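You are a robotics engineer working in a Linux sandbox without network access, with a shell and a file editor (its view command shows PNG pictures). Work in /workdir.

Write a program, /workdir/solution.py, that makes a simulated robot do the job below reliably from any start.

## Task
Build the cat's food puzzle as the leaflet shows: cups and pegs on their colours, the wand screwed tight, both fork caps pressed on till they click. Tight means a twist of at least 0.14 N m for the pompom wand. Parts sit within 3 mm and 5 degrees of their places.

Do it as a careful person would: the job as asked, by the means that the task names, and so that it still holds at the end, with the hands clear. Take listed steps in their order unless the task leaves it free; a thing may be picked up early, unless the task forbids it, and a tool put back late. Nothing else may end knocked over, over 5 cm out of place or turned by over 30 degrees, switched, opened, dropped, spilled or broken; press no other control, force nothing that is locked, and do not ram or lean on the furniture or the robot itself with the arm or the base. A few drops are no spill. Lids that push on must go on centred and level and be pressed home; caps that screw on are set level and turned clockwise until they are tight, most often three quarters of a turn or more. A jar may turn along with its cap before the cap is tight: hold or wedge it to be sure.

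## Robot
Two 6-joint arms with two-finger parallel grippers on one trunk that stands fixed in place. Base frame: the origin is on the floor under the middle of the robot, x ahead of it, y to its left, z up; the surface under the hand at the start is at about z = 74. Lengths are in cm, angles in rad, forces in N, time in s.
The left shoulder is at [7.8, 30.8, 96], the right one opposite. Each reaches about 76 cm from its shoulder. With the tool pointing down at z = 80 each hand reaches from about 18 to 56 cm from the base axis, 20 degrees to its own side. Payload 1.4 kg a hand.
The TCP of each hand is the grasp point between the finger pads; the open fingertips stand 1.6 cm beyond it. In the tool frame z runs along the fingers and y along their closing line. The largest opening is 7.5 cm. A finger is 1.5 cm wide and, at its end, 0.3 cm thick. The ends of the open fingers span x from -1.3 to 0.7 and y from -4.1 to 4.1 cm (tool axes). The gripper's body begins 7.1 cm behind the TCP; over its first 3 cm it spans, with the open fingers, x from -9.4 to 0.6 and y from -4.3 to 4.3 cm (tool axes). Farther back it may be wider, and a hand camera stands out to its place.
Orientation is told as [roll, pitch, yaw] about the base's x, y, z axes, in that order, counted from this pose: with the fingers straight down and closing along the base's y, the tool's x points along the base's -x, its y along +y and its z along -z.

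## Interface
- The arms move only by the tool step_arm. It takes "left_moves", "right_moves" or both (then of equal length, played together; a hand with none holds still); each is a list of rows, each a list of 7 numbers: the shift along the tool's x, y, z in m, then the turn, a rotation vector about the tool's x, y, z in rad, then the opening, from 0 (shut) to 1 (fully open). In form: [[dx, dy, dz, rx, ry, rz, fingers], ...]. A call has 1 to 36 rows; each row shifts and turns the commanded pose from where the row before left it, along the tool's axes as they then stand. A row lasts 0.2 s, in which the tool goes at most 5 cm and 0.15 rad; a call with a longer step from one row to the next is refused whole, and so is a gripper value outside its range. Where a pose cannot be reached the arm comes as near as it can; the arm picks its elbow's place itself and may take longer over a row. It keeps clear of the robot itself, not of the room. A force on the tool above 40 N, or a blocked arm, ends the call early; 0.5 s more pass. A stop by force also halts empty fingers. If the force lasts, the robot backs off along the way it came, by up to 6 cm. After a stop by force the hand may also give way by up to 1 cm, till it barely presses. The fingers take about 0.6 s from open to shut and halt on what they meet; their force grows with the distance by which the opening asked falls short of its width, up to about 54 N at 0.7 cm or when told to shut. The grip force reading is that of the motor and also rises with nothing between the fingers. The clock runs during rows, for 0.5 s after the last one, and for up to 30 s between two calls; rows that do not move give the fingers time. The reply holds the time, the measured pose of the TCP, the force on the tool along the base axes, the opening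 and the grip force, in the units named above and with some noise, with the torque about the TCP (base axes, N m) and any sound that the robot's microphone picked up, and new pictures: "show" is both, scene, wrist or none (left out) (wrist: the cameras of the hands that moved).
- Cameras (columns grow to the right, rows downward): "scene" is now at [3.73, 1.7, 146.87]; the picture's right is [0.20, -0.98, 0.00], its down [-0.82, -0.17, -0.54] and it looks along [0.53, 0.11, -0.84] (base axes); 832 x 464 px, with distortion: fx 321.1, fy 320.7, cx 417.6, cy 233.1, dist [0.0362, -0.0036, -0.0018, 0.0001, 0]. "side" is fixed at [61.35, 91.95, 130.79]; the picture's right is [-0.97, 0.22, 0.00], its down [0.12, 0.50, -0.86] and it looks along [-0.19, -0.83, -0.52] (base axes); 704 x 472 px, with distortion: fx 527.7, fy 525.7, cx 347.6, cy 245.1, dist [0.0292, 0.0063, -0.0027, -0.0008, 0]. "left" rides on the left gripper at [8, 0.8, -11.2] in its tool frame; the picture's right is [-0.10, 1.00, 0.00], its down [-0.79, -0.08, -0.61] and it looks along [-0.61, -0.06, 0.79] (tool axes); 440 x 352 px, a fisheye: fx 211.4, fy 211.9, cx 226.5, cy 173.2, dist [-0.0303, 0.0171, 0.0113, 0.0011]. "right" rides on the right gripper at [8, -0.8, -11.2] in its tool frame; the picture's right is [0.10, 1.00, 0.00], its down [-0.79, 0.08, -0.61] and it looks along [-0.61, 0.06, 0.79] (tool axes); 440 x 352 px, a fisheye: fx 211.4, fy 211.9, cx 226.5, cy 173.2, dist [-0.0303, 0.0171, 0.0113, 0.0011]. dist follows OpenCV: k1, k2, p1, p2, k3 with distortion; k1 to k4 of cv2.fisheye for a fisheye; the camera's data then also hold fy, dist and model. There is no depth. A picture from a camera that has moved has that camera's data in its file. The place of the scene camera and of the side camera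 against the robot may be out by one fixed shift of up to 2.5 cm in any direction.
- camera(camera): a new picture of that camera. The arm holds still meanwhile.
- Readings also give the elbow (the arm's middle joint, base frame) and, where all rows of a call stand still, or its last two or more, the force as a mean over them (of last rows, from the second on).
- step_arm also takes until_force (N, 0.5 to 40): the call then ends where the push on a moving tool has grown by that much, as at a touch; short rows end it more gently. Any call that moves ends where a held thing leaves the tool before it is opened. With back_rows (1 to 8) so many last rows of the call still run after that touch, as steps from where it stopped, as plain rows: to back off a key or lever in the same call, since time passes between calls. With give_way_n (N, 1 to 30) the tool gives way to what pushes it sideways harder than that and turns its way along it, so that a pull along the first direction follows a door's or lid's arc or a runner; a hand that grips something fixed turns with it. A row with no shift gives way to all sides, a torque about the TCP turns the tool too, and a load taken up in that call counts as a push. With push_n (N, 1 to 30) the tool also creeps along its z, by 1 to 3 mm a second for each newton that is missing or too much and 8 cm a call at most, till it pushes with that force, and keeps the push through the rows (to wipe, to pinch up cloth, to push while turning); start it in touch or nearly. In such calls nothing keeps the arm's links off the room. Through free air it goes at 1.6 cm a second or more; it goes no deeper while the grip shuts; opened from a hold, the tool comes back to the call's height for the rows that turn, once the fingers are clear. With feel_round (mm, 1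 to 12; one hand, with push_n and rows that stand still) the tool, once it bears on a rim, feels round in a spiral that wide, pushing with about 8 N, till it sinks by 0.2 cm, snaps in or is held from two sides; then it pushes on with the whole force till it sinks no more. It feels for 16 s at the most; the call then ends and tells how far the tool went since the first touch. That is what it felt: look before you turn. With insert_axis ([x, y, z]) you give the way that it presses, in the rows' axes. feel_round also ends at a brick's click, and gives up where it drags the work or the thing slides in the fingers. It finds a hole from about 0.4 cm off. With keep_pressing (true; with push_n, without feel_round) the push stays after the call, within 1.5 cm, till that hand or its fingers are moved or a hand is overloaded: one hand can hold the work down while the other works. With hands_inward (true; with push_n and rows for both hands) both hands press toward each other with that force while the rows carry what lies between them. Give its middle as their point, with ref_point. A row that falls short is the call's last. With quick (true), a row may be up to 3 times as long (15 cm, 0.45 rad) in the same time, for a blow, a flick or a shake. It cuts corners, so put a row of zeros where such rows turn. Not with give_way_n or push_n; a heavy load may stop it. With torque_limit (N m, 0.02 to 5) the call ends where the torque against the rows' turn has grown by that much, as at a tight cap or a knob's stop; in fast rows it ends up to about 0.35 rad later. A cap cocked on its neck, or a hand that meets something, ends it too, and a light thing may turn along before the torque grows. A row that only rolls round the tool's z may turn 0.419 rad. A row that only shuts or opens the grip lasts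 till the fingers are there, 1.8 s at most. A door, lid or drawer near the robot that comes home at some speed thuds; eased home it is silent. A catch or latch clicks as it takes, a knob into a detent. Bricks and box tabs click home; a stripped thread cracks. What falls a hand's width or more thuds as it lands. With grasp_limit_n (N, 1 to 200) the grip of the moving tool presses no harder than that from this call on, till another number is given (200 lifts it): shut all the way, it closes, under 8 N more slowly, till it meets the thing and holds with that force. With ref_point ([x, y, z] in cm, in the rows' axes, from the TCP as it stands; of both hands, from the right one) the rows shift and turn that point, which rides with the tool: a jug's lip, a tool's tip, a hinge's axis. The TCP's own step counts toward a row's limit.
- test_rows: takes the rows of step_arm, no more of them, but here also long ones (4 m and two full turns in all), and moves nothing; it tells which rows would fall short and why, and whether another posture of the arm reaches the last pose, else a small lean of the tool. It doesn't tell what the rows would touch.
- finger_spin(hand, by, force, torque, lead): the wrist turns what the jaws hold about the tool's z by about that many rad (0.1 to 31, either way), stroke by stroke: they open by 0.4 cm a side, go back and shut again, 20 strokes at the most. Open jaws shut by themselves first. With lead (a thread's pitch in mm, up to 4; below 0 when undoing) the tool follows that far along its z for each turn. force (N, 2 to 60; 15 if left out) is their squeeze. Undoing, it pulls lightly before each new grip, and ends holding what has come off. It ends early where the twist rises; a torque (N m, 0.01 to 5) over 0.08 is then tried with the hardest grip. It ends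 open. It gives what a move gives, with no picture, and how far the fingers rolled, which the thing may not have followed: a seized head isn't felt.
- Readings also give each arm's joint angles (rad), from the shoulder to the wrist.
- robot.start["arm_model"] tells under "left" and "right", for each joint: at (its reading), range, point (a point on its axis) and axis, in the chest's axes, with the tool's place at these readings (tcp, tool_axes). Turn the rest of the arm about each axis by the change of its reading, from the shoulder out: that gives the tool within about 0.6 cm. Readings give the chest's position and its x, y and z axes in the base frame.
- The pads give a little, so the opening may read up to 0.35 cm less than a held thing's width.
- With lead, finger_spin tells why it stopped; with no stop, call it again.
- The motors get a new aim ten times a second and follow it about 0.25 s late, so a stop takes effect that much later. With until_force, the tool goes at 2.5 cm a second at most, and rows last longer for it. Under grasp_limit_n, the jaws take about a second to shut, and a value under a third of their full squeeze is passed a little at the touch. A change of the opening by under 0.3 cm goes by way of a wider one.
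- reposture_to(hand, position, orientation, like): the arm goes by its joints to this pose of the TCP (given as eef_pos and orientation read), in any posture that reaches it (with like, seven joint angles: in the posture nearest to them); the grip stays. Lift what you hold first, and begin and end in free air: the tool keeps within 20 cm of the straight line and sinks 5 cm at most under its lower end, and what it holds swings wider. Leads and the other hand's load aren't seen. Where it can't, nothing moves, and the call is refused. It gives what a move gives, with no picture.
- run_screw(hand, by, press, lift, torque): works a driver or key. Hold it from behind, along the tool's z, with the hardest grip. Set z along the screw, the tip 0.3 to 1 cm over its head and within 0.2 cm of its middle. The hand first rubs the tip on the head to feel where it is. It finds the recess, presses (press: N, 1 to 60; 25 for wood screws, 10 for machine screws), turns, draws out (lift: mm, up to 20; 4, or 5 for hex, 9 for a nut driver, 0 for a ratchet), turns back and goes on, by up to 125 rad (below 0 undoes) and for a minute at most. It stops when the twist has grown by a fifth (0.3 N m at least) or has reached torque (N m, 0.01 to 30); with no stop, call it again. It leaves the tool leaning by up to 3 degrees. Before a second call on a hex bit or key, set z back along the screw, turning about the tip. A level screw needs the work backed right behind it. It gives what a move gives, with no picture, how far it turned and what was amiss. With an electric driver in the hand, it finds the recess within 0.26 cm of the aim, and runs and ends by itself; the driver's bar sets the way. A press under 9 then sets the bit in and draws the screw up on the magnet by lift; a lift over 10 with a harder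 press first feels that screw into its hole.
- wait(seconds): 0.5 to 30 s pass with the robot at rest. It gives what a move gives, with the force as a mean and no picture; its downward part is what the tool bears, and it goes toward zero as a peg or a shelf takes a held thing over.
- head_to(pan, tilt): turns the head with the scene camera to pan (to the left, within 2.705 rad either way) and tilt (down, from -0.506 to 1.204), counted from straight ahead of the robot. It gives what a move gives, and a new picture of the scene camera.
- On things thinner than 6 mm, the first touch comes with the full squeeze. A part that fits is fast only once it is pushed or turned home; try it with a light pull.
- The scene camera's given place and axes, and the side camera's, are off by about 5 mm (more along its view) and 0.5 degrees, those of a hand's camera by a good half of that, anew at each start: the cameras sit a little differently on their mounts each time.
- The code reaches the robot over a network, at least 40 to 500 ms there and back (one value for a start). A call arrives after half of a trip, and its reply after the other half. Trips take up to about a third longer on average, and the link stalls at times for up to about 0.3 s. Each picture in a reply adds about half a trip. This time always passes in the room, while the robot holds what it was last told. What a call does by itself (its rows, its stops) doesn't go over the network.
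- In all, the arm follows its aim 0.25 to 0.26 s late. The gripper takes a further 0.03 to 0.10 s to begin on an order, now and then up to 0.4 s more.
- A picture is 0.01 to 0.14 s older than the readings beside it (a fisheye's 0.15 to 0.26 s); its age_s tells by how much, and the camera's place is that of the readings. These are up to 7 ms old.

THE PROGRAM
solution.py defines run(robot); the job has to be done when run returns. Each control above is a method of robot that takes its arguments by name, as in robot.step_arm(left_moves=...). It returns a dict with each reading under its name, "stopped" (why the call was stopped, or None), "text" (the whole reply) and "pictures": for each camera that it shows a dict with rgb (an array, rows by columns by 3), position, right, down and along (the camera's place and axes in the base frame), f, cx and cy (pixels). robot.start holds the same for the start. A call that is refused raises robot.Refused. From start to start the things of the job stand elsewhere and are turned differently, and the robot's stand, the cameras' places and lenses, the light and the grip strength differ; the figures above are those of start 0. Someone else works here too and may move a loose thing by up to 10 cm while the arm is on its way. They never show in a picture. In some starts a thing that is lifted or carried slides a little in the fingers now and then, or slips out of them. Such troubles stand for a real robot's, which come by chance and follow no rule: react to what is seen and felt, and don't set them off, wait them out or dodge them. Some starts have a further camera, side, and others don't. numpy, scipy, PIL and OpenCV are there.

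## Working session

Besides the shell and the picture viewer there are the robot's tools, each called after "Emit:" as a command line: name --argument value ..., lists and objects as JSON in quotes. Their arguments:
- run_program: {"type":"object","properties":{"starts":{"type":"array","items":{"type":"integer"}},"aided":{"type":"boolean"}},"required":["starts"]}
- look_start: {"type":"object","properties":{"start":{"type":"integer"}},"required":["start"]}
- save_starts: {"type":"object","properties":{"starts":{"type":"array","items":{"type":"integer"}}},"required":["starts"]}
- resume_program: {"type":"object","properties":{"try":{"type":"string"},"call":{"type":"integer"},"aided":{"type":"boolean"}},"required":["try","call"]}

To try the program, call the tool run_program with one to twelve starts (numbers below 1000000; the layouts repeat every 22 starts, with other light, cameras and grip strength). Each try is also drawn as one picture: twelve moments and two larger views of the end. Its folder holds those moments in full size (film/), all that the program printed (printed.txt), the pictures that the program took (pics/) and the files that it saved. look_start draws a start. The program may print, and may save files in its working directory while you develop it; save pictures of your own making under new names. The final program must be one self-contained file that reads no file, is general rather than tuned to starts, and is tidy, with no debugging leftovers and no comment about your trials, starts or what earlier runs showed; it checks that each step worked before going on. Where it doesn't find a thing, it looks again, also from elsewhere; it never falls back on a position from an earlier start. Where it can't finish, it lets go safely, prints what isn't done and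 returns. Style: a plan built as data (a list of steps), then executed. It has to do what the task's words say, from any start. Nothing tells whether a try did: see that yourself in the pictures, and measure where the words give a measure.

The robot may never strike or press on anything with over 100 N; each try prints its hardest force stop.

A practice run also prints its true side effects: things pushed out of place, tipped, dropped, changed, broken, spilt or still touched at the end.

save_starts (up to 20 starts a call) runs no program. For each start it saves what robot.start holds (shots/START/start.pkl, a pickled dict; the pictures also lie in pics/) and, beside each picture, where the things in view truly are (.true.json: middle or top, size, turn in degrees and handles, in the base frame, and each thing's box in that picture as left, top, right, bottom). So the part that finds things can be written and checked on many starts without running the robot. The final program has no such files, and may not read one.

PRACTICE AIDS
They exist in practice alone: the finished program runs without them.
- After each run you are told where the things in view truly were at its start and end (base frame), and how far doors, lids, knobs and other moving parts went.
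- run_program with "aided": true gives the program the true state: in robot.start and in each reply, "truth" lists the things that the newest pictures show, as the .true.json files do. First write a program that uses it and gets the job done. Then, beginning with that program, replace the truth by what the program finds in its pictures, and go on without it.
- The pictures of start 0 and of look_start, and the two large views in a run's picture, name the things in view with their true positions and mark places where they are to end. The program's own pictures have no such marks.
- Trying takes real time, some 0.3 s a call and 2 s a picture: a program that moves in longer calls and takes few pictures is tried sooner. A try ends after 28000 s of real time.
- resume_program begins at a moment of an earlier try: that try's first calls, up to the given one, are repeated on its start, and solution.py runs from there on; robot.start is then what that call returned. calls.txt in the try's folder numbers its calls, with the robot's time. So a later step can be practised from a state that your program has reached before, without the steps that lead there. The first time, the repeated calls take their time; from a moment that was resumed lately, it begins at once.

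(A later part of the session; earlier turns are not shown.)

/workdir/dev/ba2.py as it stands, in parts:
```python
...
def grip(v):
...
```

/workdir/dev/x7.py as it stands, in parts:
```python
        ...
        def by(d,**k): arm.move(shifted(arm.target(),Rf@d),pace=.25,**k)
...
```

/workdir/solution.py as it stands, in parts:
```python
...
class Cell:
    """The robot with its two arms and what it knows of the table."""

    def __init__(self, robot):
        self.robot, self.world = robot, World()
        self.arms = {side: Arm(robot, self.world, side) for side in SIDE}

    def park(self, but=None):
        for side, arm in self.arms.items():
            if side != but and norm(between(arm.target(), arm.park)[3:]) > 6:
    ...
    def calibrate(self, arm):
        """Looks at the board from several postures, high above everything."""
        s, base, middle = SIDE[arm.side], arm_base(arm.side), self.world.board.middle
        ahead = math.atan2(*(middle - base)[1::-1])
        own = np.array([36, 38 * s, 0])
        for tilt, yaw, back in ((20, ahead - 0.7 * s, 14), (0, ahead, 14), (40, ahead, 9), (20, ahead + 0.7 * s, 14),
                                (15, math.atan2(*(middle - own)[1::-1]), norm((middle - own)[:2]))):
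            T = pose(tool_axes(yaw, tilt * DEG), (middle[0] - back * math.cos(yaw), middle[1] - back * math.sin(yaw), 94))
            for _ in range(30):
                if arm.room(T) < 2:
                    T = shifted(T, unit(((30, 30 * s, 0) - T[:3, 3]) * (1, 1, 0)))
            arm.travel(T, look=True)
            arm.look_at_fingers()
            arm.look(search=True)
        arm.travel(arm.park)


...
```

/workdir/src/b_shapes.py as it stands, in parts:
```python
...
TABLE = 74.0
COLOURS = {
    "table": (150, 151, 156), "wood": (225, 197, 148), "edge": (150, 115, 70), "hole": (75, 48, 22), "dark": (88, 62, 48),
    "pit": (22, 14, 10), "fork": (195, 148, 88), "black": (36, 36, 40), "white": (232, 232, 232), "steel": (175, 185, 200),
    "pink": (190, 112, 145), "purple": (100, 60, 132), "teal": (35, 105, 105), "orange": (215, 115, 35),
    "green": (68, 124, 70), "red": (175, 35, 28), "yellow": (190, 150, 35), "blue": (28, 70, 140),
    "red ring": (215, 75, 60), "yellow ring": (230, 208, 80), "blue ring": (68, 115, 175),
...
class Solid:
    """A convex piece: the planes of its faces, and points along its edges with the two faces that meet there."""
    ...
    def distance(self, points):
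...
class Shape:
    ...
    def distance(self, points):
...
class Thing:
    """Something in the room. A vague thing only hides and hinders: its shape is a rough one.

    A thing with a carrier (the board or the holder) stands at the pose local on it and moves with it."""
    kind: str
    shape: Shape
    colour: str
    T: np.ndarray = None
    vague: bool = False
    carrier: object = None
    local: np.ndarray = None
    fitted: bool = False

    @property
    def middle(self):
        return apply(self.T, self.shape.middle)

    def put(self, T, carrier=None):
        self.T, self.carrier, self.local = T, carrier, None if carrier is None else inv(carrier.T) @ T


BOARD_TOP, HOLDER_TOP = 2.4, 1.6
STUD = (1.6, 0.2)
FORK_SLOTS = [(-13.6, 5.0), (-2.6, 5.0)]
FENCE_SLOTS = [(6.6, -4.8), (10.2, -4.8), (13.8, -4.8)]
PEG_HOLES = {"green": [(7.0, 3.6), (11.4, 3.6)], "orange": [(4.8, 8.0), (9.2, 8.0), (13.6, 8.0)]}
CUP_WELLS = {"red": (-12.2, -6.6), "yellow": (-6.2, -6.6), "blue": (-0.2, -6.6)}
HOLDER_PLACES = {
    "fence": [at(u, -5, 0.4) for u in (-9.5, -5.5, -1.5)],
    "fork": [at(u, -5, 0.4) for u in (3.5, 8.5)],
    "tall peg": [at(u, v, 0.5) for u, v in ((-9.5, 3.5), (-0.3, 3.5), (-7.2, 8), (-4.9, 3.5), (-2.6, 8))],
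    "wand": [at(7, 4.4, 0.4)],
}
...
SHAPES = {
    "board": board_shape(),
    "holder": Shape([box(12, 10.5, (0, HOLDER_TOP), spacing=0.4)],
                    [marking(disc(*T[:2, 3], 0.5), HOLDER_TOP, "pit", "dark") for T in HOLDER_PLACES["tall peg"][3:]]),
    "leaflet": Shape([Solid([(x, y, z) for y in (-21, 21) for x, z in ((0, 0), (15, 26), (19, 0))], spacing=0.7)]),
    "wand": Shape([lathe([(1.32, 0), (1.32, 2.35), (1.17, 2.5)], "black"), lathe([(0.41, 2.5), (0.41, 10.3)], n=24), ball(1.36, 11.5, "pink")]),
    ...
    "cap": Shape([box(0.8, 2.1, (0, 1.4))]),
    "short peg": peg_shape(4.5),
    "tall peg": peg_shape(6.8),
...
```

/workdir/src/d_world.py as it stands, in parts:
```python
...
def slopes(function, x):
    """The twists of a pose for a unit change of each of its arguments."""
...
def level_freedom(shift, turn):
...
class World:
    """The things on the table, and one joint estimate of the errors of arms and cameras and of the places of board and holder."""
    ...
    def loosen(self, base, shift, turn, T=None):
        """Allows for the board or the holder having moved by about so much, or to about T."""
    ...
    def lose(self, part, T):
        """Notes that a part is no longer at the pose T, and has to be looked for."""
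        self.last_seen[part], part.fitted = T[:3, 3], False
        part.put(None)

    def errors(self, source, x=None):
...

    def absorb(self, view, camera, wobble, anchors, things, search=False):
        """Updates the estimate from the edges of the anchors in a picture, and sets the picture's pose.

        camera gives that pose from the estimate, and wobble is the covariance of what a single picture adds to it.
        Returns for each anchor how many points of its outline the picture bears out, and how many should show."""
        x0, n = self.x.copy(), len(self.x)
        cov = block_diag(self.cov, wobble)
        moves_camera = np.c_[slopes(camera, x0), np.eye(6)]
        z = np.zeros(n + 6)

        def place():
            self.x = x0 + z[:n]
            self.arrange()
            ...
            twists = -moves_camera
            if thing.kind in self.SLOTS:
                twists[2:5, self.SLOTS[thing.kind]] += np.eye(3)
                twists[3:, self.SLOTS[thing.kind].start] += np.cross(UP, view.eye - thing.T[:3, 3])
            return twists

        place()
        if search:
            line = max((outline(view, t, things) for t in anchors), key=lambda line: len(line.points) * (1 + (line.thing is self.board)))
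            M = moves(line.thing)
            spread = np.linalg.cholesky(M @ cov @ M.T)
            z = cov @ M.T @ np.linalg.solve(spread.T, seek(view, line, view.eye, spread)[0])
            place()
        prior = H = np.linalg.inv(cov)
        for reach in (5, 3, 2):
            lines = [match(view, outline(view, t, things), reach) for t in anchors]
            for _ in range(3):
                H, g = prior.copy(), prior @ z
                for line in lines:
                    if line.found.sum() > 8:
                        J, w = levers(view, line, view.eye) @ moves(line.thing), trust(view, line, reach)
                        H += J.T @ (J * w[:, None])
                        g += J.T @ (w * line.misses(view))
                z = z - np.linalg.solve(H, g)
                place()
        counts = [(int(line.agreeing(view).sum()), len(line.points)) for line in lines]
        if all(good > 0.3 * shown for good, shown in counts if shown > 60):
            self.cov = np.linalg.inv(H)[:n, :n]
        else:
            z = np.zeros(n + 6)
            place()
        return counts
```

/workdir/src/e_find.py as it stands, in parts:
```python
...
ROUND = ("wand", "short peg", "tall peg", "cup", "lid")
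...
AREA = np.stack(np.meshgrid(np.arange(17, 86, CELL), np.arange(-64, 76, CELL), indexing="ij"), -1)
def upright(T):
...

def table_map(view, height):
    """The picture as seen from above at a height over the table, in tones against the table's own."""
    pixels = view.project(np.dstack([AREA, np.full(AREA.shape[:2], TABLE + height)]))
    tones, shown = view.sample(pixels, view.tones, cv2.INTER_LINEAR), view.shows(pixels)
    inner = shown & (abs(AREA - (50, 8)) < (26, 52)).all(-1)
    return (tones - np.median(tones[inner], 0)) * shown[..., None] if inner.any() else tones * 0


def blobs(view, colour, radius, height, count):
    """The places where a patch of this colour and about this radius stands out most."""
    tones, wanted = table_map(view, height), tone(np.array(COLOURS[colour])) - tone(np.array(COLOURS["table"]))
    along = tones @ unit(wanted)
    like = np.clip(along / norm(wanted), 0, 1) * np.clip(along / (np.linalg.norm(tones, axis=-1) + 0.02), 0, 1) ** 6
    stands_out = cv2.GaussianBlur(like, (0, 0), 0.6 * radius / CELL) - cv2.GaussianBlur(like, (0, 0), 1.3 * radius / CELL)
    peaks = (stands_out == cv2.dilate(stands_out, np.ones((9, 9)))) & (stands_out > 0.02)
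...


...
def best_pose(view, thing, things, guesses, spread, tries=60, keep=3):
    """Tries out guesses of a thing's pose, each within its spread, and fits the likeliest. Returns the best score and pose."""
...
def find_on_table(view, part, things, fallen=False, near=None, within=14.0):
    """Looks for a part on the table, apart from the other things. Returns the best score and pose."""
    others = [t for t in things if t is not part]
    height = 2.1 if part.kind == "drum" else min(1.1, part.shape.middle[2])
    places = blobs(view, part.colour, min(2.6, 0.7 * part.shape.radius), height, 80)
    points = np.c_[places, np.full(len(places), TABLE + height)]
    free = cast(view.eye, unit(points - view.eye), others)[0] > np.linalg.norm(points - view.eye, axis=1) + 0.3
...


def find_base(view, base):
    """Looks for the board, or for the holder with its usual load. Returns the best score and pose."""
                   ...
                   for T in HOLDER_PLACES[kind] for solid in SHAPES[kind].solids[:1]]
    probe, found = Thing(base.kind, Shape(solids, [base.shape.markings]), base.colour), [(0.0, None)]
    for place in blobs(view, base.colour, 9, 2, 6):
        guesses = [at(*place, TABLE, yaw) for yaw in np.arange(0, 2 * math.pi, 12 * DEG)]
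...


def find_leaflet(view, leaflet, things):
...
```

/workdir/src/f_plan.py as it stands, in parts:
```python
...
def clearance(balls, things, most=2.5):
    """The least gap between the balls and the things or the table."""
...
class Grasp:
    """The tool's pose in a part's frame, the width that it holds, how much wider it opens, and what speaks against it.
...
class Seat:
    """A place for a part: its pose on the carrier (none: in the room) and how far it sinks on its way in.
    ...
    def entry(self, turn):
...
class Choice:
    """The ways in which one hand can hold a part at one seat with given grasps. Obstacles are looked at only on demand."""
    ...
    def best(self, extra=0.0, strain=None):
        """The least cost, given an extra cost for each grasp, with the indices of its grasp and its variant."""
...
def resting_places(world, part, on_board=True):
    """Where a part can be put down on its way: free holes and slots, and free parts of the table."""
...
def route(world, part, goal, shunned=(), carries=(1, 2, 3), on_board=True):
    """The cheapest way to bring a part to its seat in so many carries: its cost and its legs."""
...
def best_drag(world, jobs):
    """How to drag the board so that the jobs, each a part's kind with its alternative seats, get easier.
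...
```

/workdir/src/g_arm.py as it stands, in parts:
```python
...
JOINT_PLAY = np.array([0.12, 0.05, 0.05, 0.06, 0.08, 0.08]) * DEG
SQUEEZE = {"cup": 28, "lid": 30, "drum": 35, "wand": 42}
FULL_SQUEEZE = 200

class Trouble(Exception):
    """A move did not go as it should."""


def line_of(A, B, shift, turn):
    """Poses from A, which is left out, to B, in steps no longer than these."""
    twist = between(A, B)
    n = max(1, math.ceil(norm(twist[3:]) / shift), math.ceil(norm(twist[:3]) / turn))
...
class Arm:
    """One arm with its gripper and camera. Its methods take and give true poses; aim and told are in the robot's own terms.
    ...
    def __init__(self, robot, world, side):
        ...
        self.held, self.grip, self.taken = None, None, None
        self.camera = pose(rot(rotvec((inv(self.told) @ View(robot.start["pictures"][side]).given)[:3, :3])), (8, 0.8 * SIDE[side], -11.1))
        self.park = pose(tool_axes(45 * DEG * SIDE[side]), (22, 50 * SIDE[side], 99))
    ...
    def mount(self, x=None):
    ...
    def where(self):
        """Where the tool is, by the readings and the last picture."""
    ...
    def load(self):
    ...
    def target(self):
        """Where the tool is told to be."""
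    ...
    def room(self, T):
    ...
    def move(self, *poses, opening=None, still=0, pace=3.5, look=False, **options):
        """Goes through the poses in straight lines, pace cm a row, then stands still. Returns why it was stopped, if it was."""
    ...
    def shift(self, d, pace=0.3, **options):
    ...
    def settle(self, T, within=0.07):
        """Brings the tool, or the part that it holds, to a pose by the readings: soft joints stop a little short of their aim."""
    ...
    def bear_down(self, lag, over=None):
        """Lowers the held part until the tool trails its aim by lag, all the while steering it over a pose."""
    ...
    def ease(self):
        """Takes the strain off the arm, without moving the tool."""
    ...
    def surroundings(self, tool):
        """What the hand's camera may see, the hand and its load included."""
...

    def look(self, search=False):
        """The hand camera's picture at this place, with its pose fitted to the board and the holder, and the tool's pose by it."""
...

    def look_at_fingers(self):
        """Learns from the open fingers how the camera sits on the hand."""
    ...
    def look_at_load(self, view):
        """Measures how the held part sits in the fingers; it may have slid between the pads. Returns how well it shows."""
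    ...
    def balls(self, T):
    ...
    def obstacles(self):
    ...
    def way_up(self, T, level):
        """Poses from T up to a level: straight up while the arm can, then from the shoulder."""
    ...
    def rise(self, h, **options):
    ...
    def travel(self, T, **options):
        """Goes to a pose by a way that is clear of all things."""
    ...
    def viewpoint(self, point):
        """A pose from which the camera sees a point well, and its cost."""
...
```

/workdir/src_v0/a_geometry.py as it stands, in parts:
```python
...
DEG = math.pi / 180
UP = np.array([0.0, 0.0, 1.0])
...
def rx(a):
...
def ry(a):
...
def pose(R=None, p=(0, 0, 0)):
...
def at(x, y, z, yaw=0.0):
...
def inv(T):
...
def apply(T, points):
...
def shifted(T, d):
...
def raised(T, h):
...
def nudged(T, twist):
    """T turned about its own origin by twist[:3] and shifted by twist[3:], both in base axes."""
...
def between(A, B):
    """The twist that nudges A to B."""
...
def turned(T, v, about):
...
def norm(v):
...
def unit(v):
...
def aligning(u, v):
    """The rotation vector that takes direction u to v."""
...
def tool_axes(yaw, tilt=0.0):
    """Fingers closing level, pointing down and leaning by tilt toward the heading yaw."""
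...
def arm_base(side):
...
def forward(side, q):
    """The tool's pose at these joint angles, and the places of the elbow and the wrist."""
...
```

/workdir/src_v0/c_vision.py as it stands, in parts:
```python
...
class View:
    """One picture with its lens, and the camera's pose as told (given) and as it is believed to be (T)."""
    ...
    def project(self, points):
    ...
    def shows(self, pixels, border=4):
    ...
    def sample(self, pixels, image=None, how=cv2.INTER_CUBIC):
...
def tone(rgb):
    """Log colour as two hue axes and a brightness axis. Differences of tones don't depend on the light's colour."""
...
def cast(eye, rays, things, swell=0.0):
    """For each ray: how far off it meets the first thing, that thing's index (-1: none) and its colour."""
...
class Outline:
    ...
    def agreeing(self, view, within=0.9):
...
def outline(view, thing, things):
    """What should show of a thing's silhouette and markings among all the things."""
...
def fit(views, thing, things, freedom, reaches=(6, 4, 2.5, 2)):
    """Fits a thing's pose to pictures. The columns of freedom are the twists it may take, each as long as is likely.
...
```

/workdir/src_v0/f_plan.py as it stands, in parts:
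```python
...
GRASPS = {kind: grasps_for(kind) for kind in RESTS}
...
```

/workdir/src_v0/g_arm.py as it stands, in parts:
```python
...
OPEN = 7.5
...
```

```bash
cd /workdir && python3 - <<'EOF'
s=open('src/d_world.py').read()
s=s.replace("def absorb(self, view, camera, wobble, anchors, things, search=False):","def absorb(self, view, camera, wobble, anchors, things, search=False):")
s=s.replace('''        Returns for each anchor how many points of its outline the picture bears out, and how many should show."""''','''        The first anchor must be borne out. Returns how many points of its outline are, and how many should show."""''')
s=s.replace('''            line = max((outline(view, t, things) for t in anchors), key=lambda line: len(line.points) * (1 + (line.thing is self.board)))
''','''            line = outline(view, anchors[0], things)
''')
s=s.replace('''        counts = [(int(line.agreeing(view).sum()), len(line.points)) for line in lines]
        if all(good > 0.3 * shown for good, shown in counts if shown > 60):
''','''        good, shown = int(lines[0].agreeing(view).sum()), len(lines[0].points)
        if good > 0.35 * shown:
''').replace("        return counts\n","        return good, shown\n")
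open('src/d_world.py','w').write(s)

s=open('src/g_arm.py').read()
a=s.index("    def look(self, search=False):"); b=s.index("    def look_at_fingers")
s=s[:a]+'''    def look(self, base=None, search=False):
        """The hand camera's picture at this place, with its pose fitted to the board and the holder, and the tool's pose by it.

        A base that is named must show where it is thought to be, or near by."""
        if self.side not in (self.reply.get("pictures") or {}):
            self.move(look=True)
        world, view = self.world, View(self.reply["pictures"][self.side])
        J = slopes(lambda q: forward(self.side, q)[0] @ self.camera, self.q) * JOINT_PLAY
        wobble = J @ J.T + np.diag([5e-4] * 3 + [0.03] * 3) ** 2
        ahead = apply(self.tool(), (-3, 0, 4))
        anchors = sorted(world.bases, key=lambda t: (t is not base, t.shape.distance(apply(inv(t.T), ahead))))
        for slack in (0.02, 0.8):
            if base is not None:
                world.loosen(base, slack, slack / 16)
            view.good, shown = world.absorb(view, lambda x: self.tool(x) @ self.mount(x), wobble, anchors,
                                            self.surroundings(self.tool()), search or slack > 0.1)
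            if base is None or view.good > 0.35 * shown or shown < 25:
                break
        else:
            raise Trouble(f"the {base.kind} is not where it was")
        view.tool = view.T @ inv(self.mount())
        view.things = self.surroundings(view.tool)
        self.bias = between(self.tool(), view.tool)
        return view

'''+s[b:]
s=s.replace('''class Trouble(Exception):
    """A move did not go as it should."""
''','''class Trouble(Exception):
    """A move did not go as it should."""


class Changed(Trouble):
    """Things are not as they were when the move was planned, but it is known how they are."""
''')
open('src/g_arm.py','w').write(s)

s=open('src/e_find.py').read()
a=s.index("def table_map"); b=s.index("    along = tones @ unit(wanted)")
s=s[:a]+'''def table_map(view, height, things):
    """The picture as seen from above at a height over the table, in tones against the table's own."""
    points = np.dstack([AREA, np.full(AREA.shape[:2], TABLE + height)])
    pixels = view.project(points)
    tones = view.sample(pixels, view.tones, cv2.INTER_LINEAR)
    shown = view.shows(pixels) & ((points - view.eye) @ view.T[:3, 2] > 0)
    bare = (shown & (abs(AREA - (50, 8)) < (26, 52)).all(-1))[::5, ::5]
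    bare[bare] = cast(view.eye, unit(points[::5, ::5][bare] - view.eye), things)[1] < 0
    return (tones - np.median(tones[::5, ::5][bare], 0)) * shown[..., None] if bare.any() else tones * 0


def blobs(view, colour, radius, height, count, things):
    """The places where a patch of this colour and about this radius stands out most."""
    tones, wanted = table_map(view, height, things), tone(np.array(COLOURS[colour])) - tone(np.array(COLOURS["table"]))
'''+s[b:]
s=s.replace("height, 80)\n","height, 80, others)\n").replace("blobs(view, base.colour, 9, 2, 6)","blobs(view, base.colour, 9, 2, 6, [])")
a=s.index("def find_base"); b=s.index("    probe, found = Thing(base.kind")
s=s[:a]+'''def find_base(view, base, parts):
    """Looks for the board or the holder, with the larger parts that stand on it. Returns the best score and pose."""
    solids = base.shape.solids + [Solid(apply(p.local, p.shape.solids[0].corners), p.colour) for p in parts
                                  if p.carrier is base and p.kind in ("fence", "fork", "drum", "cup")]
'''+s[b:]
open('src/e_find.py','w').write(s)
EOF
cat > src/h_cell.py <<'EOF'
# ----------------------------------------------------------------------------- looking round

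KIT = ([("wand", "fork")] + [("fork", "fork")] * 2 + [("fence", "teal")] * 3 + [("tall peg", "orange")] * 3 + [("drum", "purple")]
       + [("cup", colour) for colour in CUP_WELLS] + [("lid", "white")] * 3 + [("cap", "black")] * 2 + [("short peg", "green")] * 2)
HEAD_POSES = [(0.15, 0.95), (0.5, 0.85), (-0.25, 0.85)]
SURE = 0.5


class Cell:
    """The robot with its two arms and what it knows of the table."""

    def __init__(self, robot):
        self.robot, self.world = robot, World()
        self.arms = {side: Arm(robot, self.world, side) for side in SIDE}
        self.shunned = []
        for kind, colour in KIT:
            part = Thing(kind, SHAPES[kind], colour)
            if kind in HOLDER_PLACES:
                part.carrier, part.local = self.world.holder, HOLDER_PLACES[kind][sum(p.kind == kind for p in self.world.parts)]
            self.world.parts.append(part)

    def loaded_arm(self):
        return next((arm for arm in self.arms.values() if arm.held is not None), None)

    def park(self, but=None):
        for arm in self.arms.values():
            if arm is not but and norm(between(arm.target(), arm.park)[3:]) > 6:
                arm.travel(arm.park)
                arm.surroundings(arm.tool())

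    def anchor(self, view, base):
        """Fits a head picture's pose to the board and the holder. Returns whether this one shows where it is thought to be."""
        world = self.world
        good, shown = world.absorb(view, lambda x: nudged(view.given, world.errors("head", x)), np.diag([1e-3] * 3 + [0.05] * 3) ** 2,
                                   sorted(world.bases, key=lambda t: t is not base), world.things(), True)
        return good > 0.35 * shown

    def head_view(self, pan, tilt):
        """A head picture with its pose. A base that doesn't show in its place is looked for anew."""
        world, view = self.world, View(self.robot.head_to(pan=pan, tilt=tilt)["pictures"]["scene"])
        for base in (world.board, world.holder):
            if base.T is None or not self.anchor(view, base):
                score, T = find_base(view, base, world.parts)
                if score > 0.3:
                    world.loosen(base, 1.5, 0.05, T)
                    self.anchor(view, base)
        return view

    def survey(self):
        """Finds everything on the table, and learns the errors of arms and cameras."""
        world = self.world
        for arm in self.arms.values():
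            arm.move(*arm.way_up(arm.target(), 98)[1:], opening=OPEN, still=1)
        self.park()
        for pan, tilt in HEAD_POSES:
            view = self.head_view(pan, tilt)
            if len(world.bases) == 2:
                break
        else:
            raise Trouble("the board or the holder is not to be seen")
        world.leaflet.T = find_leaflet(view, world.leaflet, world.things())[1]
        for arm in self.arms.values():
            self.calibrate(arm)
        view = self.head_view(*HEAD_POSES[0])
        world.leaflet.T = find_leaflet(view, world.leaflet, world.things())[1]
        self.find_missing(view)

    def calibrate(self, arm):
        """Looks at the board from several postures, high above everything."""
        s, base, middle = SIDE[arm.side], arm_base(arm.side), self.world.board.middle
        ahead = math.atan2(*(middle - base)[1::-1])
        own = np.array([36, 38 * s, 0])
        for tilt, yaw, back in ((20, ahead - 0.7 * s, 14), (0, ahead, 14), (40, ahead, 9), (20, ahead + 0.7 * s, 14),
                                (15, math.atan2(*(middle - own)[1::-1]), norm((middle - own)[:2]))):
            T = pose(tool_axes(yaw, tilt * DEG), (middle[0] - back * math.cos(yaw), middle[1] - back * math.sin(yaw), 94))
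            for _ in range(30):
                if arm.room(T) < 2:
                    T = shifted(T, unit(((30, 30 * s, 0) - T[:3, 3]) * (1, 1, 0)))
            arm.travel(T, look=True)
            arm.look_at_fingers()
            arm.look(self.world.board, search=True)
        arm.travel(arm.park)

    def close_view(self, point, base=None):
        """A picture of a place from near by, taken by a free hand; nothing if none can see it."""
        options = [(*arm.viewpoint(np.asarray(point, float)), arm) for arm in self.arms.values() if arm.held is None]
        _, T, arm = min(options, key=lambda entry: entry[0])
        if T is not None:
            self.park(but=arm)
            arm.travel(T, opening=OPEN, look=True)
            return arm.look(base, search=True)

    def find_missing(self, view):
        """Looks for the parts whose place isn't known: in a head picture, then from near by, then all over the table."""
        world, doubtful = self.world, []
        for part in [p for p in world.parts if p.T is None]:
            near = world.last_seen.get(part)
            score, T = find_on_table(view, part, world.things(), near is not None, near)
            if score < SURE and near is not None:
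                score, T = max((score, T), find_on_table(view, part, world.things(), True), key=lambda entry: entry[0])
            part.put(T if score > 0.2 else None)
            if score < SURE or near is not None or "peg" in part.kind:
                doubtful.append(part)
        for part in doubtful:
            self.search(part)

    def search(self, part):
        world = self.world
        leads = ([] if part.T is None else [part.middle]) + ([world.last_seen[part]] if part in world.last_seen else [])
        spots = [np.array([x, y]) for x in (32, 50, 66) for y in (-42, -18, 6, 30, 54)]
        spots.sort(key=lambda p: norm(p - (leads[-1][:2] if leads else (50, -30 if "peg" in part.kind else 50))))
        for point in leads + spots:
            view = self.close_view((*point[:2], TABLE + 1))
            if view is not None:
                score, T = find_on_table(view, part, view.things, True, point, 18)
                if score > 0.45:
                    return part.put(T)
        part.put(None)

    def review(self):
        """Parks the arms and looks whether the loose parts are still in their places."""
        world = self.world
        self.park()
        view = self.head_view(*HEAD_POSES[0])
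        for part in world.parts:
            if part.T is not None and part.carrier is None and all(part is not arm.held for arm in self.arms.values()):
                if len(outline(view, part, world.things()).points) > 12:
                    if best_pose(view, part, world.things(), [part.T], level_freedom(0.3, 0.03))[0] < 0.25:
                        world.lose(part, part.T)
        self.find_missing(view)


EOF
cat > src/i_skills.py <<'EOF'
# ----------------------------------------------------------------------------- taking and putting


def headroom(part, tool):
    """How far the hand must rise from a grasp for the fingertips to be well above the part."""
    return max(2.0, apply(part.T, part.shape.corners)[:, 2].max() - tool[2, 3] + 1.7) + 1.0


def spot(world, view, part):
    """Finds a part anew in a picture from just above it."""
    was = part.T
    if part.carrier is not None:
        spread = level_freedom(0.05, 0.001 if part.kind in ROUND else 0.005)
    else:
        spread = level_freedom(0.7, 0.001 if part.kind in ROUND and upright(was) else 0.12)
    score, T = best_pose(view, part, view.things, [was], spread, 300)
    if score < (0.35 if part.carrier is None else 0.15):
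        score, T = find_on_table(view, part, view.things, True, was[:3, 3], 13)
        if score < SURE:
            world.lose(part, was)
            raise Trouble(f"the {part.kind} is not where it was")
        part.put(T)
        raise Changed(f"the {part.kind} lies elsewhere")
    part.put(T, part.carrier)
    moved = between(was, T)
    if norm(moved[3:]) > 1.0 or norm(moved[:3]) > 12 * DEG:
        raise Changed(f"the {part.kind} lies a little otherwise")


def gripped(tool, T, across):
    """The pose that a part takes as the fingers shut on it: its direction across comes into their line, its middle between them."""
    tcp, closing, d = tool[:3, 3], tool[:3, 1], T[:3, :3] @ across
    pivot = tcp - d * ((tcp - T[:3, 3]) @ d)
    return shifted(turned(T, aligning(d, closing), pivot), closing * ((tcp - pivot) @ closing))


def reach_down(arm, T):
    """Lowers the open fingers round something."""
    arm.settle(raised(T, arm.where()[2, 3] - T[2, 3]), 0.15)
    if arm.move(nudged(arm.target(), between(arm.where(), T)), pace=0.6, until_force=11):
        arm.rise(3)
        raise Trouble("the fingers met something on their way down")
    arm.settle(T, 0.12)


def pick(cell, part, leg):
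    arm, grasp = cell.arms[leg.side], leg.grasp
    G = leg.turn @ grasp.G
    cell.park(but=arm)
    arm.travel(raised(part.T @ G, headroom(part, part.T @ G)), opening=grasp.width + grasp.play, look=True)
    views = [arm.look(part.carrier, search=True)]
    spot(cell.world, views[0], part)
    cell.shunned.append((arm.side, grasp))
    reach_down(arm, part.T @ G)
    views.append(arm.look())
    loose = 1.0 if part.carrier is None else 0.25
    fit(views, part, views[1].things, np.diag([0, 0, 0.002 if part.kind in ROUND and upright(part.T) else 0.03, 0.25, 0.25, 0.12])[:, 2:] * loose)
    part.put(part.T, part.carrier)
    arm.settle(part.T @ G, 0.2)
    tool = arm.where()
    arm.move(opening=0, still=1, grasp_limit_n=SQUEEZE.get(part.kind, FULL_SQUEEZE))
    if not max(0.3, grasp.width - 0.85) < arm.width < grasp.width + 0.5:
        arm.move(opening=grasp.width + grasp.play, still=2)
        arm.rise(headroom(part, tool))
        cell.world.lose(part, part.T)
        raise Trouble(f"the fingers did not shut on the {part.kind}")
    tool = arm.where()
    arm.held = part
    arm.grip = arm.taken = inv(tool) @ gripped(tool, part.T @ leg.turn, grasp.across) @ inv(leg.turn)
    part.put(arm.load())
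    if arm.rise(3.2, pace=0.7):
        raise Trouble(f"the {part.kind} did not come free")
    cell.shunned.pop()


def hover(arm, seat, turn):
    """Brings the held part to where it enters its seat, by sight."""
    planned = arm.grip
    arm.travel(raised(seat.entry(turn), 2.0) @ inv(planned), look=True)
    for k in range(4):
        arm.look_at_load(arm.look(seat.carrier, search=k == 0))
        slide = between(planned, arm.grip)
        if norm(slide[3:]) > 1.5 or norm(slide[:3]) > 8 * DEG:
            raise Changed(f"the {arm.held.kind} slid in the fingers")
        miss = between(arm.load(), seat.entry(turn))
        if norm(miss[3:5]) < 0.08 and abs(miss[5]) < 0.25:
            return
        arm.settle(seat.entry(turn), 0.06)
        if seat.carrier is None or k and norm(miss[3:]) < 0.25:
            return


def off_seat(arm, seat, turn):
    """By a new picture: how high over its seat the held part is, how far aside, and by what angle it leans."""
    arm.look_at_load(arm.look(seat.carrier))
    miss = between(seat.T @ turn, arm.load())
    return miss[5], norm(miss[3:5]), norm(miss[:2])


def let_go(world, arm, seat, turn):
    """Opens the fingers, withdraws them and looks whether the part has stayed."""
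    part = arm.held
    arm.ease()
    arm.move(opening=arm.width + LET_GO + 0.1, still=2)
    T = seat.T @ turn
    if seat.carrier is None:
        T = shifted(T, (arm.load() - T)[:3, 3] * (1, 1, 0))
    arm.held = None
    part.put(T, seat.carrier)
    arm.rise(headroom(part, arm.where()), look=True)
    view = arm.look(seat.carrier)
    if not still_there(view, part):
        world.lose(part, T)
        raise Trouble(f"the {part.kind} did not stay in its place")


def still_there(view, part):
    """Whether a picture shows a part in its place. One of wood hardly shows against the board."""
    if len(outline(view, part, view.things).points) < 15:
        return True
    spread = np.diag([0.02, 0.02, 0.02, 0.1, 0.1, 0.1])
    return best_pose(view, part, view.things, [part.T], spread, 200)[0] > (0.08 if part.colour == "fork" else 0.2)


def set_down(arm, seat, turn):
    """Puts the held part on the table."""
    hover(arm, seat, turn)
    arm.bear_down(0.45)


def press_in(arm, seat, turn, proud=0.0):
    """Sinks the held part into its seat and presses it home, or to proud above that. If it catches on the rim, feels for the way in."""
    kind = arm.held.kind
    for attempt in range(4):
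        hover(arm, seat, turn)
        if attempt and kind not in ("wand", "drum"):
            arm.move(still=3, feel_round=2.5 + attempt, push_n=10, insert_axis=(-arm.aim[2, :3]).tolist())
        arm.bear_down(0.5 if kind in ("wand", "drum") else 0.8, seat.T @ turn)
        high, aside, lean = off_seat(arm, seat, turn)
        if -0.5 < high - proud < 0.25 and aside < 0.6 and lean < 7 * DEG:
            return
        arm.ease()
        arm.rise(seat.depth + 1.5, pace=0.6)
    raise Trouble(f"the {kind} does not go into its place")


# ----------------------------------------------------------------------------- the wand

TIGHT = 0.2
POMPOM = 11.5
NUT_RESTS = 0.3
WAND_WAY = (at(0, 0, 1.1), at(0, 0, 0, -25 * DEG), at(0, 0, 0, 25 * DEG))


def strokes(arm, foot, tools):
    """The longest clockwise swing round the wand that the arm has room for, given poses of the tool on the pompom."""
    things = [t for t in arm.obstacles() if t.kind != "wand"]
    swings = []
    for tool in tools:
        ends = []
        for sense in (1, -1):
            way = [turned(tool, sense * a * DEG * UP, foot) for a in range(0, 71, 5)]
            ends.append(list(itertools.takewhile(lambda T: arm.room(T) > 1.0 and clearance(arm.balls(T), things) > 1.0, way)))
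        swings.append(ends[0][:0:-1] + [tool] + ends[1][1:])
    return max(swings, key=len)


def screw_on(arm, seat, turn):
    """Sets the wand's nut on the stud and turns it stroke by stroke until the twist is high enough."""
    press_in(arm, seat, turn, NUT_RESTS)
    wand, foot, tool = arm.held, seat.T[:3, 3], arm.where()
    arm.ease()
    tool = shifted(tool, (foot - apply(arm.load(), (0, 0, POMPOM))) * (1, 1, 0))
    stroke = strokes(arm, foot, [tool])
    stroke = stroke[next(i for i, T in enumerate(stroke) if T is tool):]
    yaw = math.atan2(*(foot - arm_base(arm.side))[1::-1])
    full = strokes(arm, foot, [pose(tool_axes(yaw, t * DEG), foot + (POMPOM + 0.25) * UP) for t in (20, 30, 10, 38, 45, 52)])
    idle = []
    for _ in range(60):
        stopped = arm.move(*stroke, still=2, torque_limit=TIGHT)
        twist = arm.torque[2] - (np.median(idle) if idle else 0.0)
        if not stopped and twist < 0.1:
            idle.append(arm.torque[2])
        elif tighten(arm, foot, arm.torque[2] - twist):
            arm.grip = arm.taken = inv(arm.where()) @ seat.T @ turn
            return
        arm.ease()
        arm.move(opening=4.4, still=1)
        arm.held = None
        wand.put(seat.T @ turn, seat.carrier)
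        nearest = min(range(len(full)), key=lambda i: norm(between(arm.target(), full[i])[:3]))
        stroke = full
        if arm.move(*full[nearest::-1]):
            raise Trouble("the hand was stopped at the wand")
        arm.settle(full[0], 0.15)
        arm.move(opening=0, still=1, grasp_limit_n=SQUEEZE["wand"])
        if arm.width < 2.0:
            arm.move(opening=4.4, still=1)
            arm.rise(4)
            arm.world.lose(wand, wand.T)
            raise Trouble("the wand did not stay on its stud")
        arm.held = wand
        arm.grip = arm.taken = inv(arm.where()) @ wand.T
    raise Trouble("the wand does not get tight")


def tighten(arm, foot, idle):
    """Turns on by small steps, at last with the hardest grip. Returns whether the twist stayed high."""
    twists = []
    for k in range(14):
        arm.move(turned(arm.target(), -2.5 * DEG * UP, foot), still=3, grasp_limit_n=SQUEEZE["wand"] if k < 8 else FULL_SQUEEZE)
        twists.append(arm.torque[2] - idle)
        if k >= 2 and min(twists[-3:]) > 0.9 * TIGHT:
            return True
        if k >= 5 and max(twists[-3:]) < 0.07:
            break
    return False


# ----------------------------------------------------------------------------- the caps

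CAP_SINKS = 0.55
POCKET_CORNER, FORK_CORNER = np.array([0.56, 1.87, 0]), np.array([0.5, 1.8, CAP_SINKS])


def hook(corner, out, high):
    """A cap's pose against its seat when it dips one corner of its pocket, so far outside the fork's corner and above it."""
    R = ry(corner[0] * 12 * DEG) @ rx(-corner[1] * 6 * DEG)
    return pose(R, (FORK_CORNER + (out, out, high)) * (*corner, 1) - R @ (POCKET_CORNER * (*corner, 1)))


def cap_ways(outward):
    return [(hook((outward, end), 0.4, 0.25), hook((outward, end), 0.15, -0.25)) for end in (-1, 1)]


def clip_on(arm, seat, turn):
    """Hooks a corner of the cap's pocket over the fork, draws it snug, levels the cap and presses it on until it clicks."""
    corner = np.sign(seat.via[0][:2, 3])
    for _ in range(4):
        hover(arm, seat, turn)
        arm.heard, axes, free = "", seat.T[:3, :3], arm.lag()
        arm.bear_down(0.45)
        for _ in range(8):
            lag = (arm.lag() - free) @ axes
            pull = -corner * (0.35, 0.3) * (-corner * lag[:2] < (0.7, 0.5))
            if not pull.any():
                break
            arm.shift(axes @ np.r_[pull, np.clip(-0.3 - lag[2], -0.25, 0.25)])
        aim = arm.target() @ arm.grip
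        aim = turned(aim, between(seat.entry(turn), seat.T @ turn)[:3], apply(aim @ inv(turn), POCKET_CORNER * (*corner, 1)))
        arm.move(raised(aim, -0.15) @ inv(arm.grip), pace=1.0)
        arm.shift(np.r_[(seat.T - aim)[:2, 3] + free[:2], -0.15])
        for _ in range(7):
            if arm.force[2] > (12 if arm.heard else 19):
                break
            arm.shift(np.r_[np.clip(0.7 * (seat.T - arm.load())[:2, 3], -0.3, 0.3), -0.3], still=2)
        high, aside, lean = off_seat(arm, seat, turn)
        if "snap" in arm.heard or "click" in arm.heard:
            return
        if abs(high) < 0.15 and aside < 0.5 and lean < 5 * DEG:
            return
        arm.ease()
        arm.rise(2.5, pace=0.6)
    raise Trouble("the cap does not click on")


# ----------------------------------------------------------------------------- the board


def drag_board(cell, side, pinch, way):
    """Pinches the board's wall at a cup well and draws the board along a way."""
    world, arm = cell.world, cell.arms[side]
    cell.park(but=arm)
    arm.travel(raised(world.board.T @ pinch, 3.5), opening=3.6, look=True)
    arm.look(world.board, search=True)
    reach_down(arm, world.board.T @ pinch)
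    arm.move(opening=0, still=1, grasp_limit_n=FULL_SQUEEZE)
    tools, done = [T @ pinch for T in way], 0
    for _ in range(16):
        here = arm.where()[:3, 3]
        done = min(range(len(tools)), key=lambda i: norm(tools[i][:3, 3] - here))
        left = tools[-1][:3, 3] - here
        if norm(left[:2]) < 0.5 or norm(arm.lag()) > 9 or not 1.3 < arm.width < 2.4:
            break
        step = left * min(1.0, 2.0 / norm(left))
        if arm.move(pose(tools[min(done + 2, len(tools) - 1)][:3, :3], arm.target()[:3, 3] + step), pace=0.6):
            break
    arm.ease()
    arm.move(opening=3.6, still=2)
    world.loosen(world.board, 0.7, 0.08, shifted(way[done], (arm.where() - tools[done])[:3, 3] * (1, 1, 0)))
    arm.rise(5)
    cell.close_view(world.board.middle, world.board)


EOF
cat > src/j_main.py <<'EOF'
# ----------------------------------------------------------------------------- the plan


@dataclass(eq=False)
class Place:
    """Where a part belongs on the board, how deep it goes in there, and the ways it may come in."""
    kind: str
    local: np.ndarray
    depth: float
    ways: tuple = ((),)
    colour: str = None

    def seats(self, board):
        return [Seat(self.local, board, self.depth, via=way) for way in self.ways]

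    def takes(self, part):
        return part.kind == self.kind and self.colour in (None, part.colour)


@dataclass
class Step:
    """One step of the leaflet, with the skill that fastens its parts and the steps that it builds on."""
    name: str
    fasten: object
    places: list
    needs: tuple = ()


SUNK = BOARD_TOP - 1.2
PLAN = [
    Step("wand", screw_on, [Place("wand", at(*STUD, BOARD_TOP), 0.7, [WAND_WAY])]),
    Step("forks", press_in, [Place("fork", at(*p, SUNK), 1.2) for p in FORK_SLOTS[::-1]]),
    Step("drum", press_in, [Place("drum", at(*np.mean(FORK_SLOTS, 0), SUNK + 5.95), 1.9)], ("forks",)),
    Step("caps", clip_on, [Place("cap", at(*p, SUNK + 7.4 - CAP_SINKS), CAP_SINKS, cap_ways(outward))
                           for p, outward in zip(FORK_SLOTS, (-1, 1))], ("drum",)),
    Step("pegs", press_in, [Place(kind, at(*p, BOARD_TOP - 1.1), 1.1)
                            for kind, colour in (("short peg", "green"), ("tall peg", "orange")) for p in PEG_HOLES[colour]]),
    Step("fences", press_in, [Place("fence", at(*p, SUNK), 1.2) for p in FENCE_SLOTS]),
    Step("cups", press_in, [Place("cup", at(*p, SUNK), 1.2, colour=colour) for colour, p in CUP_WELLS.items()]),
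    Step("lids", press_in, [Place("lid", at(*p, SUNK + 2.3), 0.7) for p in CUP_WELLS.values()], ("cups",)),
]


def open_places(world, step):
    return [place for place in step.places if all(part.fitted is not place for part in world.parts)]


def bring_board_near(cell):
    """Draws the empty board to where the arms can work on it, if it doesn't lie there."""
    world = cell.world
    jobs = [(place.kind, place.seats(world.board)) for step in PLAN for place in step.places
            if place.kind in ("wand", "fork", "drum", "cap", "fence")]
    for _ in range(3):
        drag = best_drag(world, jobs)
        if drag is None:
            break
        try:
            drag_board(cell, *drag)
        except Trouble as trouble:
            recover(cell, trouble)


def cramped_first(world, places):
    """The places in the order to fill them: first those that would be hard to get at once the others are filled."""
    def cramp(place):
        others = [Thing(p.kind, SHAPES[p.kind], "wood", world.board.T @ p.local) for p in places if p is not place]
        grasps, things = GRASPS[place.kind], [t for t in world.things() if t.carrier is not None or t not in world.parts] + others
        return min(Choice(world, side, place.kind, seat, grasps, things).best([g.cost for g in grasps])[0]
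                   for side in SIDE for seat in place.seats(world.board))

    return sorted(places, key=lambda place: -max(2.0, cramp(place))) if len(places) > 1 else places


def next_carry(cell, places):
    """Chooses a place, a part for it and the first leg of its way there."""
    world, options = cell.world, [(np.inf, None, None, None)]
    for place in cramped_first(world, places):
        pairs = [(part, seat) for part in world.parts if place.takes(part) and not part.fitted and part.T is not None
                 for seat in place.seats(world.board)]
        for carries in ((1,), (1, 2, 3)):
            for part, seat in pairs:
                cost, legs = route(world, part, seat, cell.shunned, carries)
                if legs:
                    options.append((cost, place, part, legs[0]))
            if min(cost for cost, *_ in options) < (3.0 if len(carries) == 1 else 9.0):
                return min(options, key=lambda entry: entry[0])[1:]
    return min(options, key=lambda entry: entry[0])[1:]


def destination(world, arm, wishes):
    """The seat, and the part's turn in it, for the part as it sits in the fingers: from the first list of seats that has a fit one."""
    part, grasp = arm.held, Grasp(inv(arm.grip), arm.width, LET_GO)
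    for seats in wishes:
        options = [(np.inf, None, None)]
        for seat in seats():
            choice = Choice(world, arm.side, part.kind, seat, [grasp], world.things(without=[part]))
            cost, _, s = choice.best()
            options.append((cost + seat.cost, seat, inv(seat.T) @ choice.variants[s]))
        cost, seat, turn = min(options, key=lambda entry: entry[0])
        if np.isfinite(cost):
            return seat, turn
    raise Trouble(f"there is nowhere to put the {part.kind}")


def put_away(world, arm, wishes=()):
    seat, turn = destination(world, arm, [*wishes, lambda: resting_places(world, arm.held)])
    (set_down if seat.carrier is None else press_in)(arm, seat, turn)
    let_go(world, arm, seat, turn)


def recover(cell, trouble):
    """Draws the hands back and takes stock."""
    print("trouble:", trouble)
    if not isinstance(trouble, Changed):
        for arm in cell.arms.values():
            if clearance(arm.balls(arm.target()), arm.obstacles()) < 1.0:
                arm.rise(4)
        cell.review()


def carry_out(cell, step):
    """Brings the step's parts to their places, one carry after the other."""
    world, place, leg, mishaps = cell.world, None, None, 0
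    for _ in range(12 * len(step.places)):
        arm, places = cell.loaded_arm(), open_places(world, step)
        if not places or mishaps > 6:
            break
        try:
            if arm is None:
                place, part, leg = next_carry(cell, places)
                if leg is None:
                    raise Trouble(f"no way to get at a part for the {step.name}")
                pick(cell, part, leg)
            elif leg.seat.local is not place.local:
                put_away(world, arm, [lambda: [leg.seat]])
            else:
                part = arm.held
                seat, turn = destination(world, arm, [lambda: place.seats(world.board), lambda: resting_places(world, part)])
                if seat.local is not place.local:
                    leg.seat = seat
                    continue
                step.fasten(arm, seat, turn)
                let_go(world, arm, seat, turn)
                part.fitted, mishaps, cell.shunned = place, 0, []
        except Trouble as trouble:
            mishaps += 1
            recover(cell, trouble)
    if cell.loaded_arm() is not None:
        put_away(world, cell.loaded_arm())


def build(cell):
    for step in PLAN:
        if not any(open_places(cell.world, other) for other in PLAN if other.name in step.needs):
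            carry_out(cell, step)


def run(robot):
    cell = Cell(robot)
    try:
        cell.survey()
        bring_board_near(cell)
        build(cell)
        cell.park()
    except (Trouble, robot.Refused) as trouble:
        print("giving up:", trouble)
    missing = [step.name for step in PLAN if open_places(cell.world, step)]
    print("not done: " + ", ".join(missing) if missing else "the puzzle is built")
EOF
sed -i 's/    fitted: bool = False/    fitted: object = None/' src/b_shapes.py; sed -i 's/part.fitted = T\[:3, 3\], False/part.fitted = T[:3, 3], None/' src/d_world.py; grep -n "part.carrier is not None" -B3 -A2 src/d_world.py
```

```text
45-            yaw, x, y = self.x[self.SLOTS[base.kind]]
46-            base.T = at(x, y, TABLE, yaw)
47-        for part in self.parts:
48:            if part.carrier is not None:
49-                part.T = part.carrier.T @ part.local
50-
```

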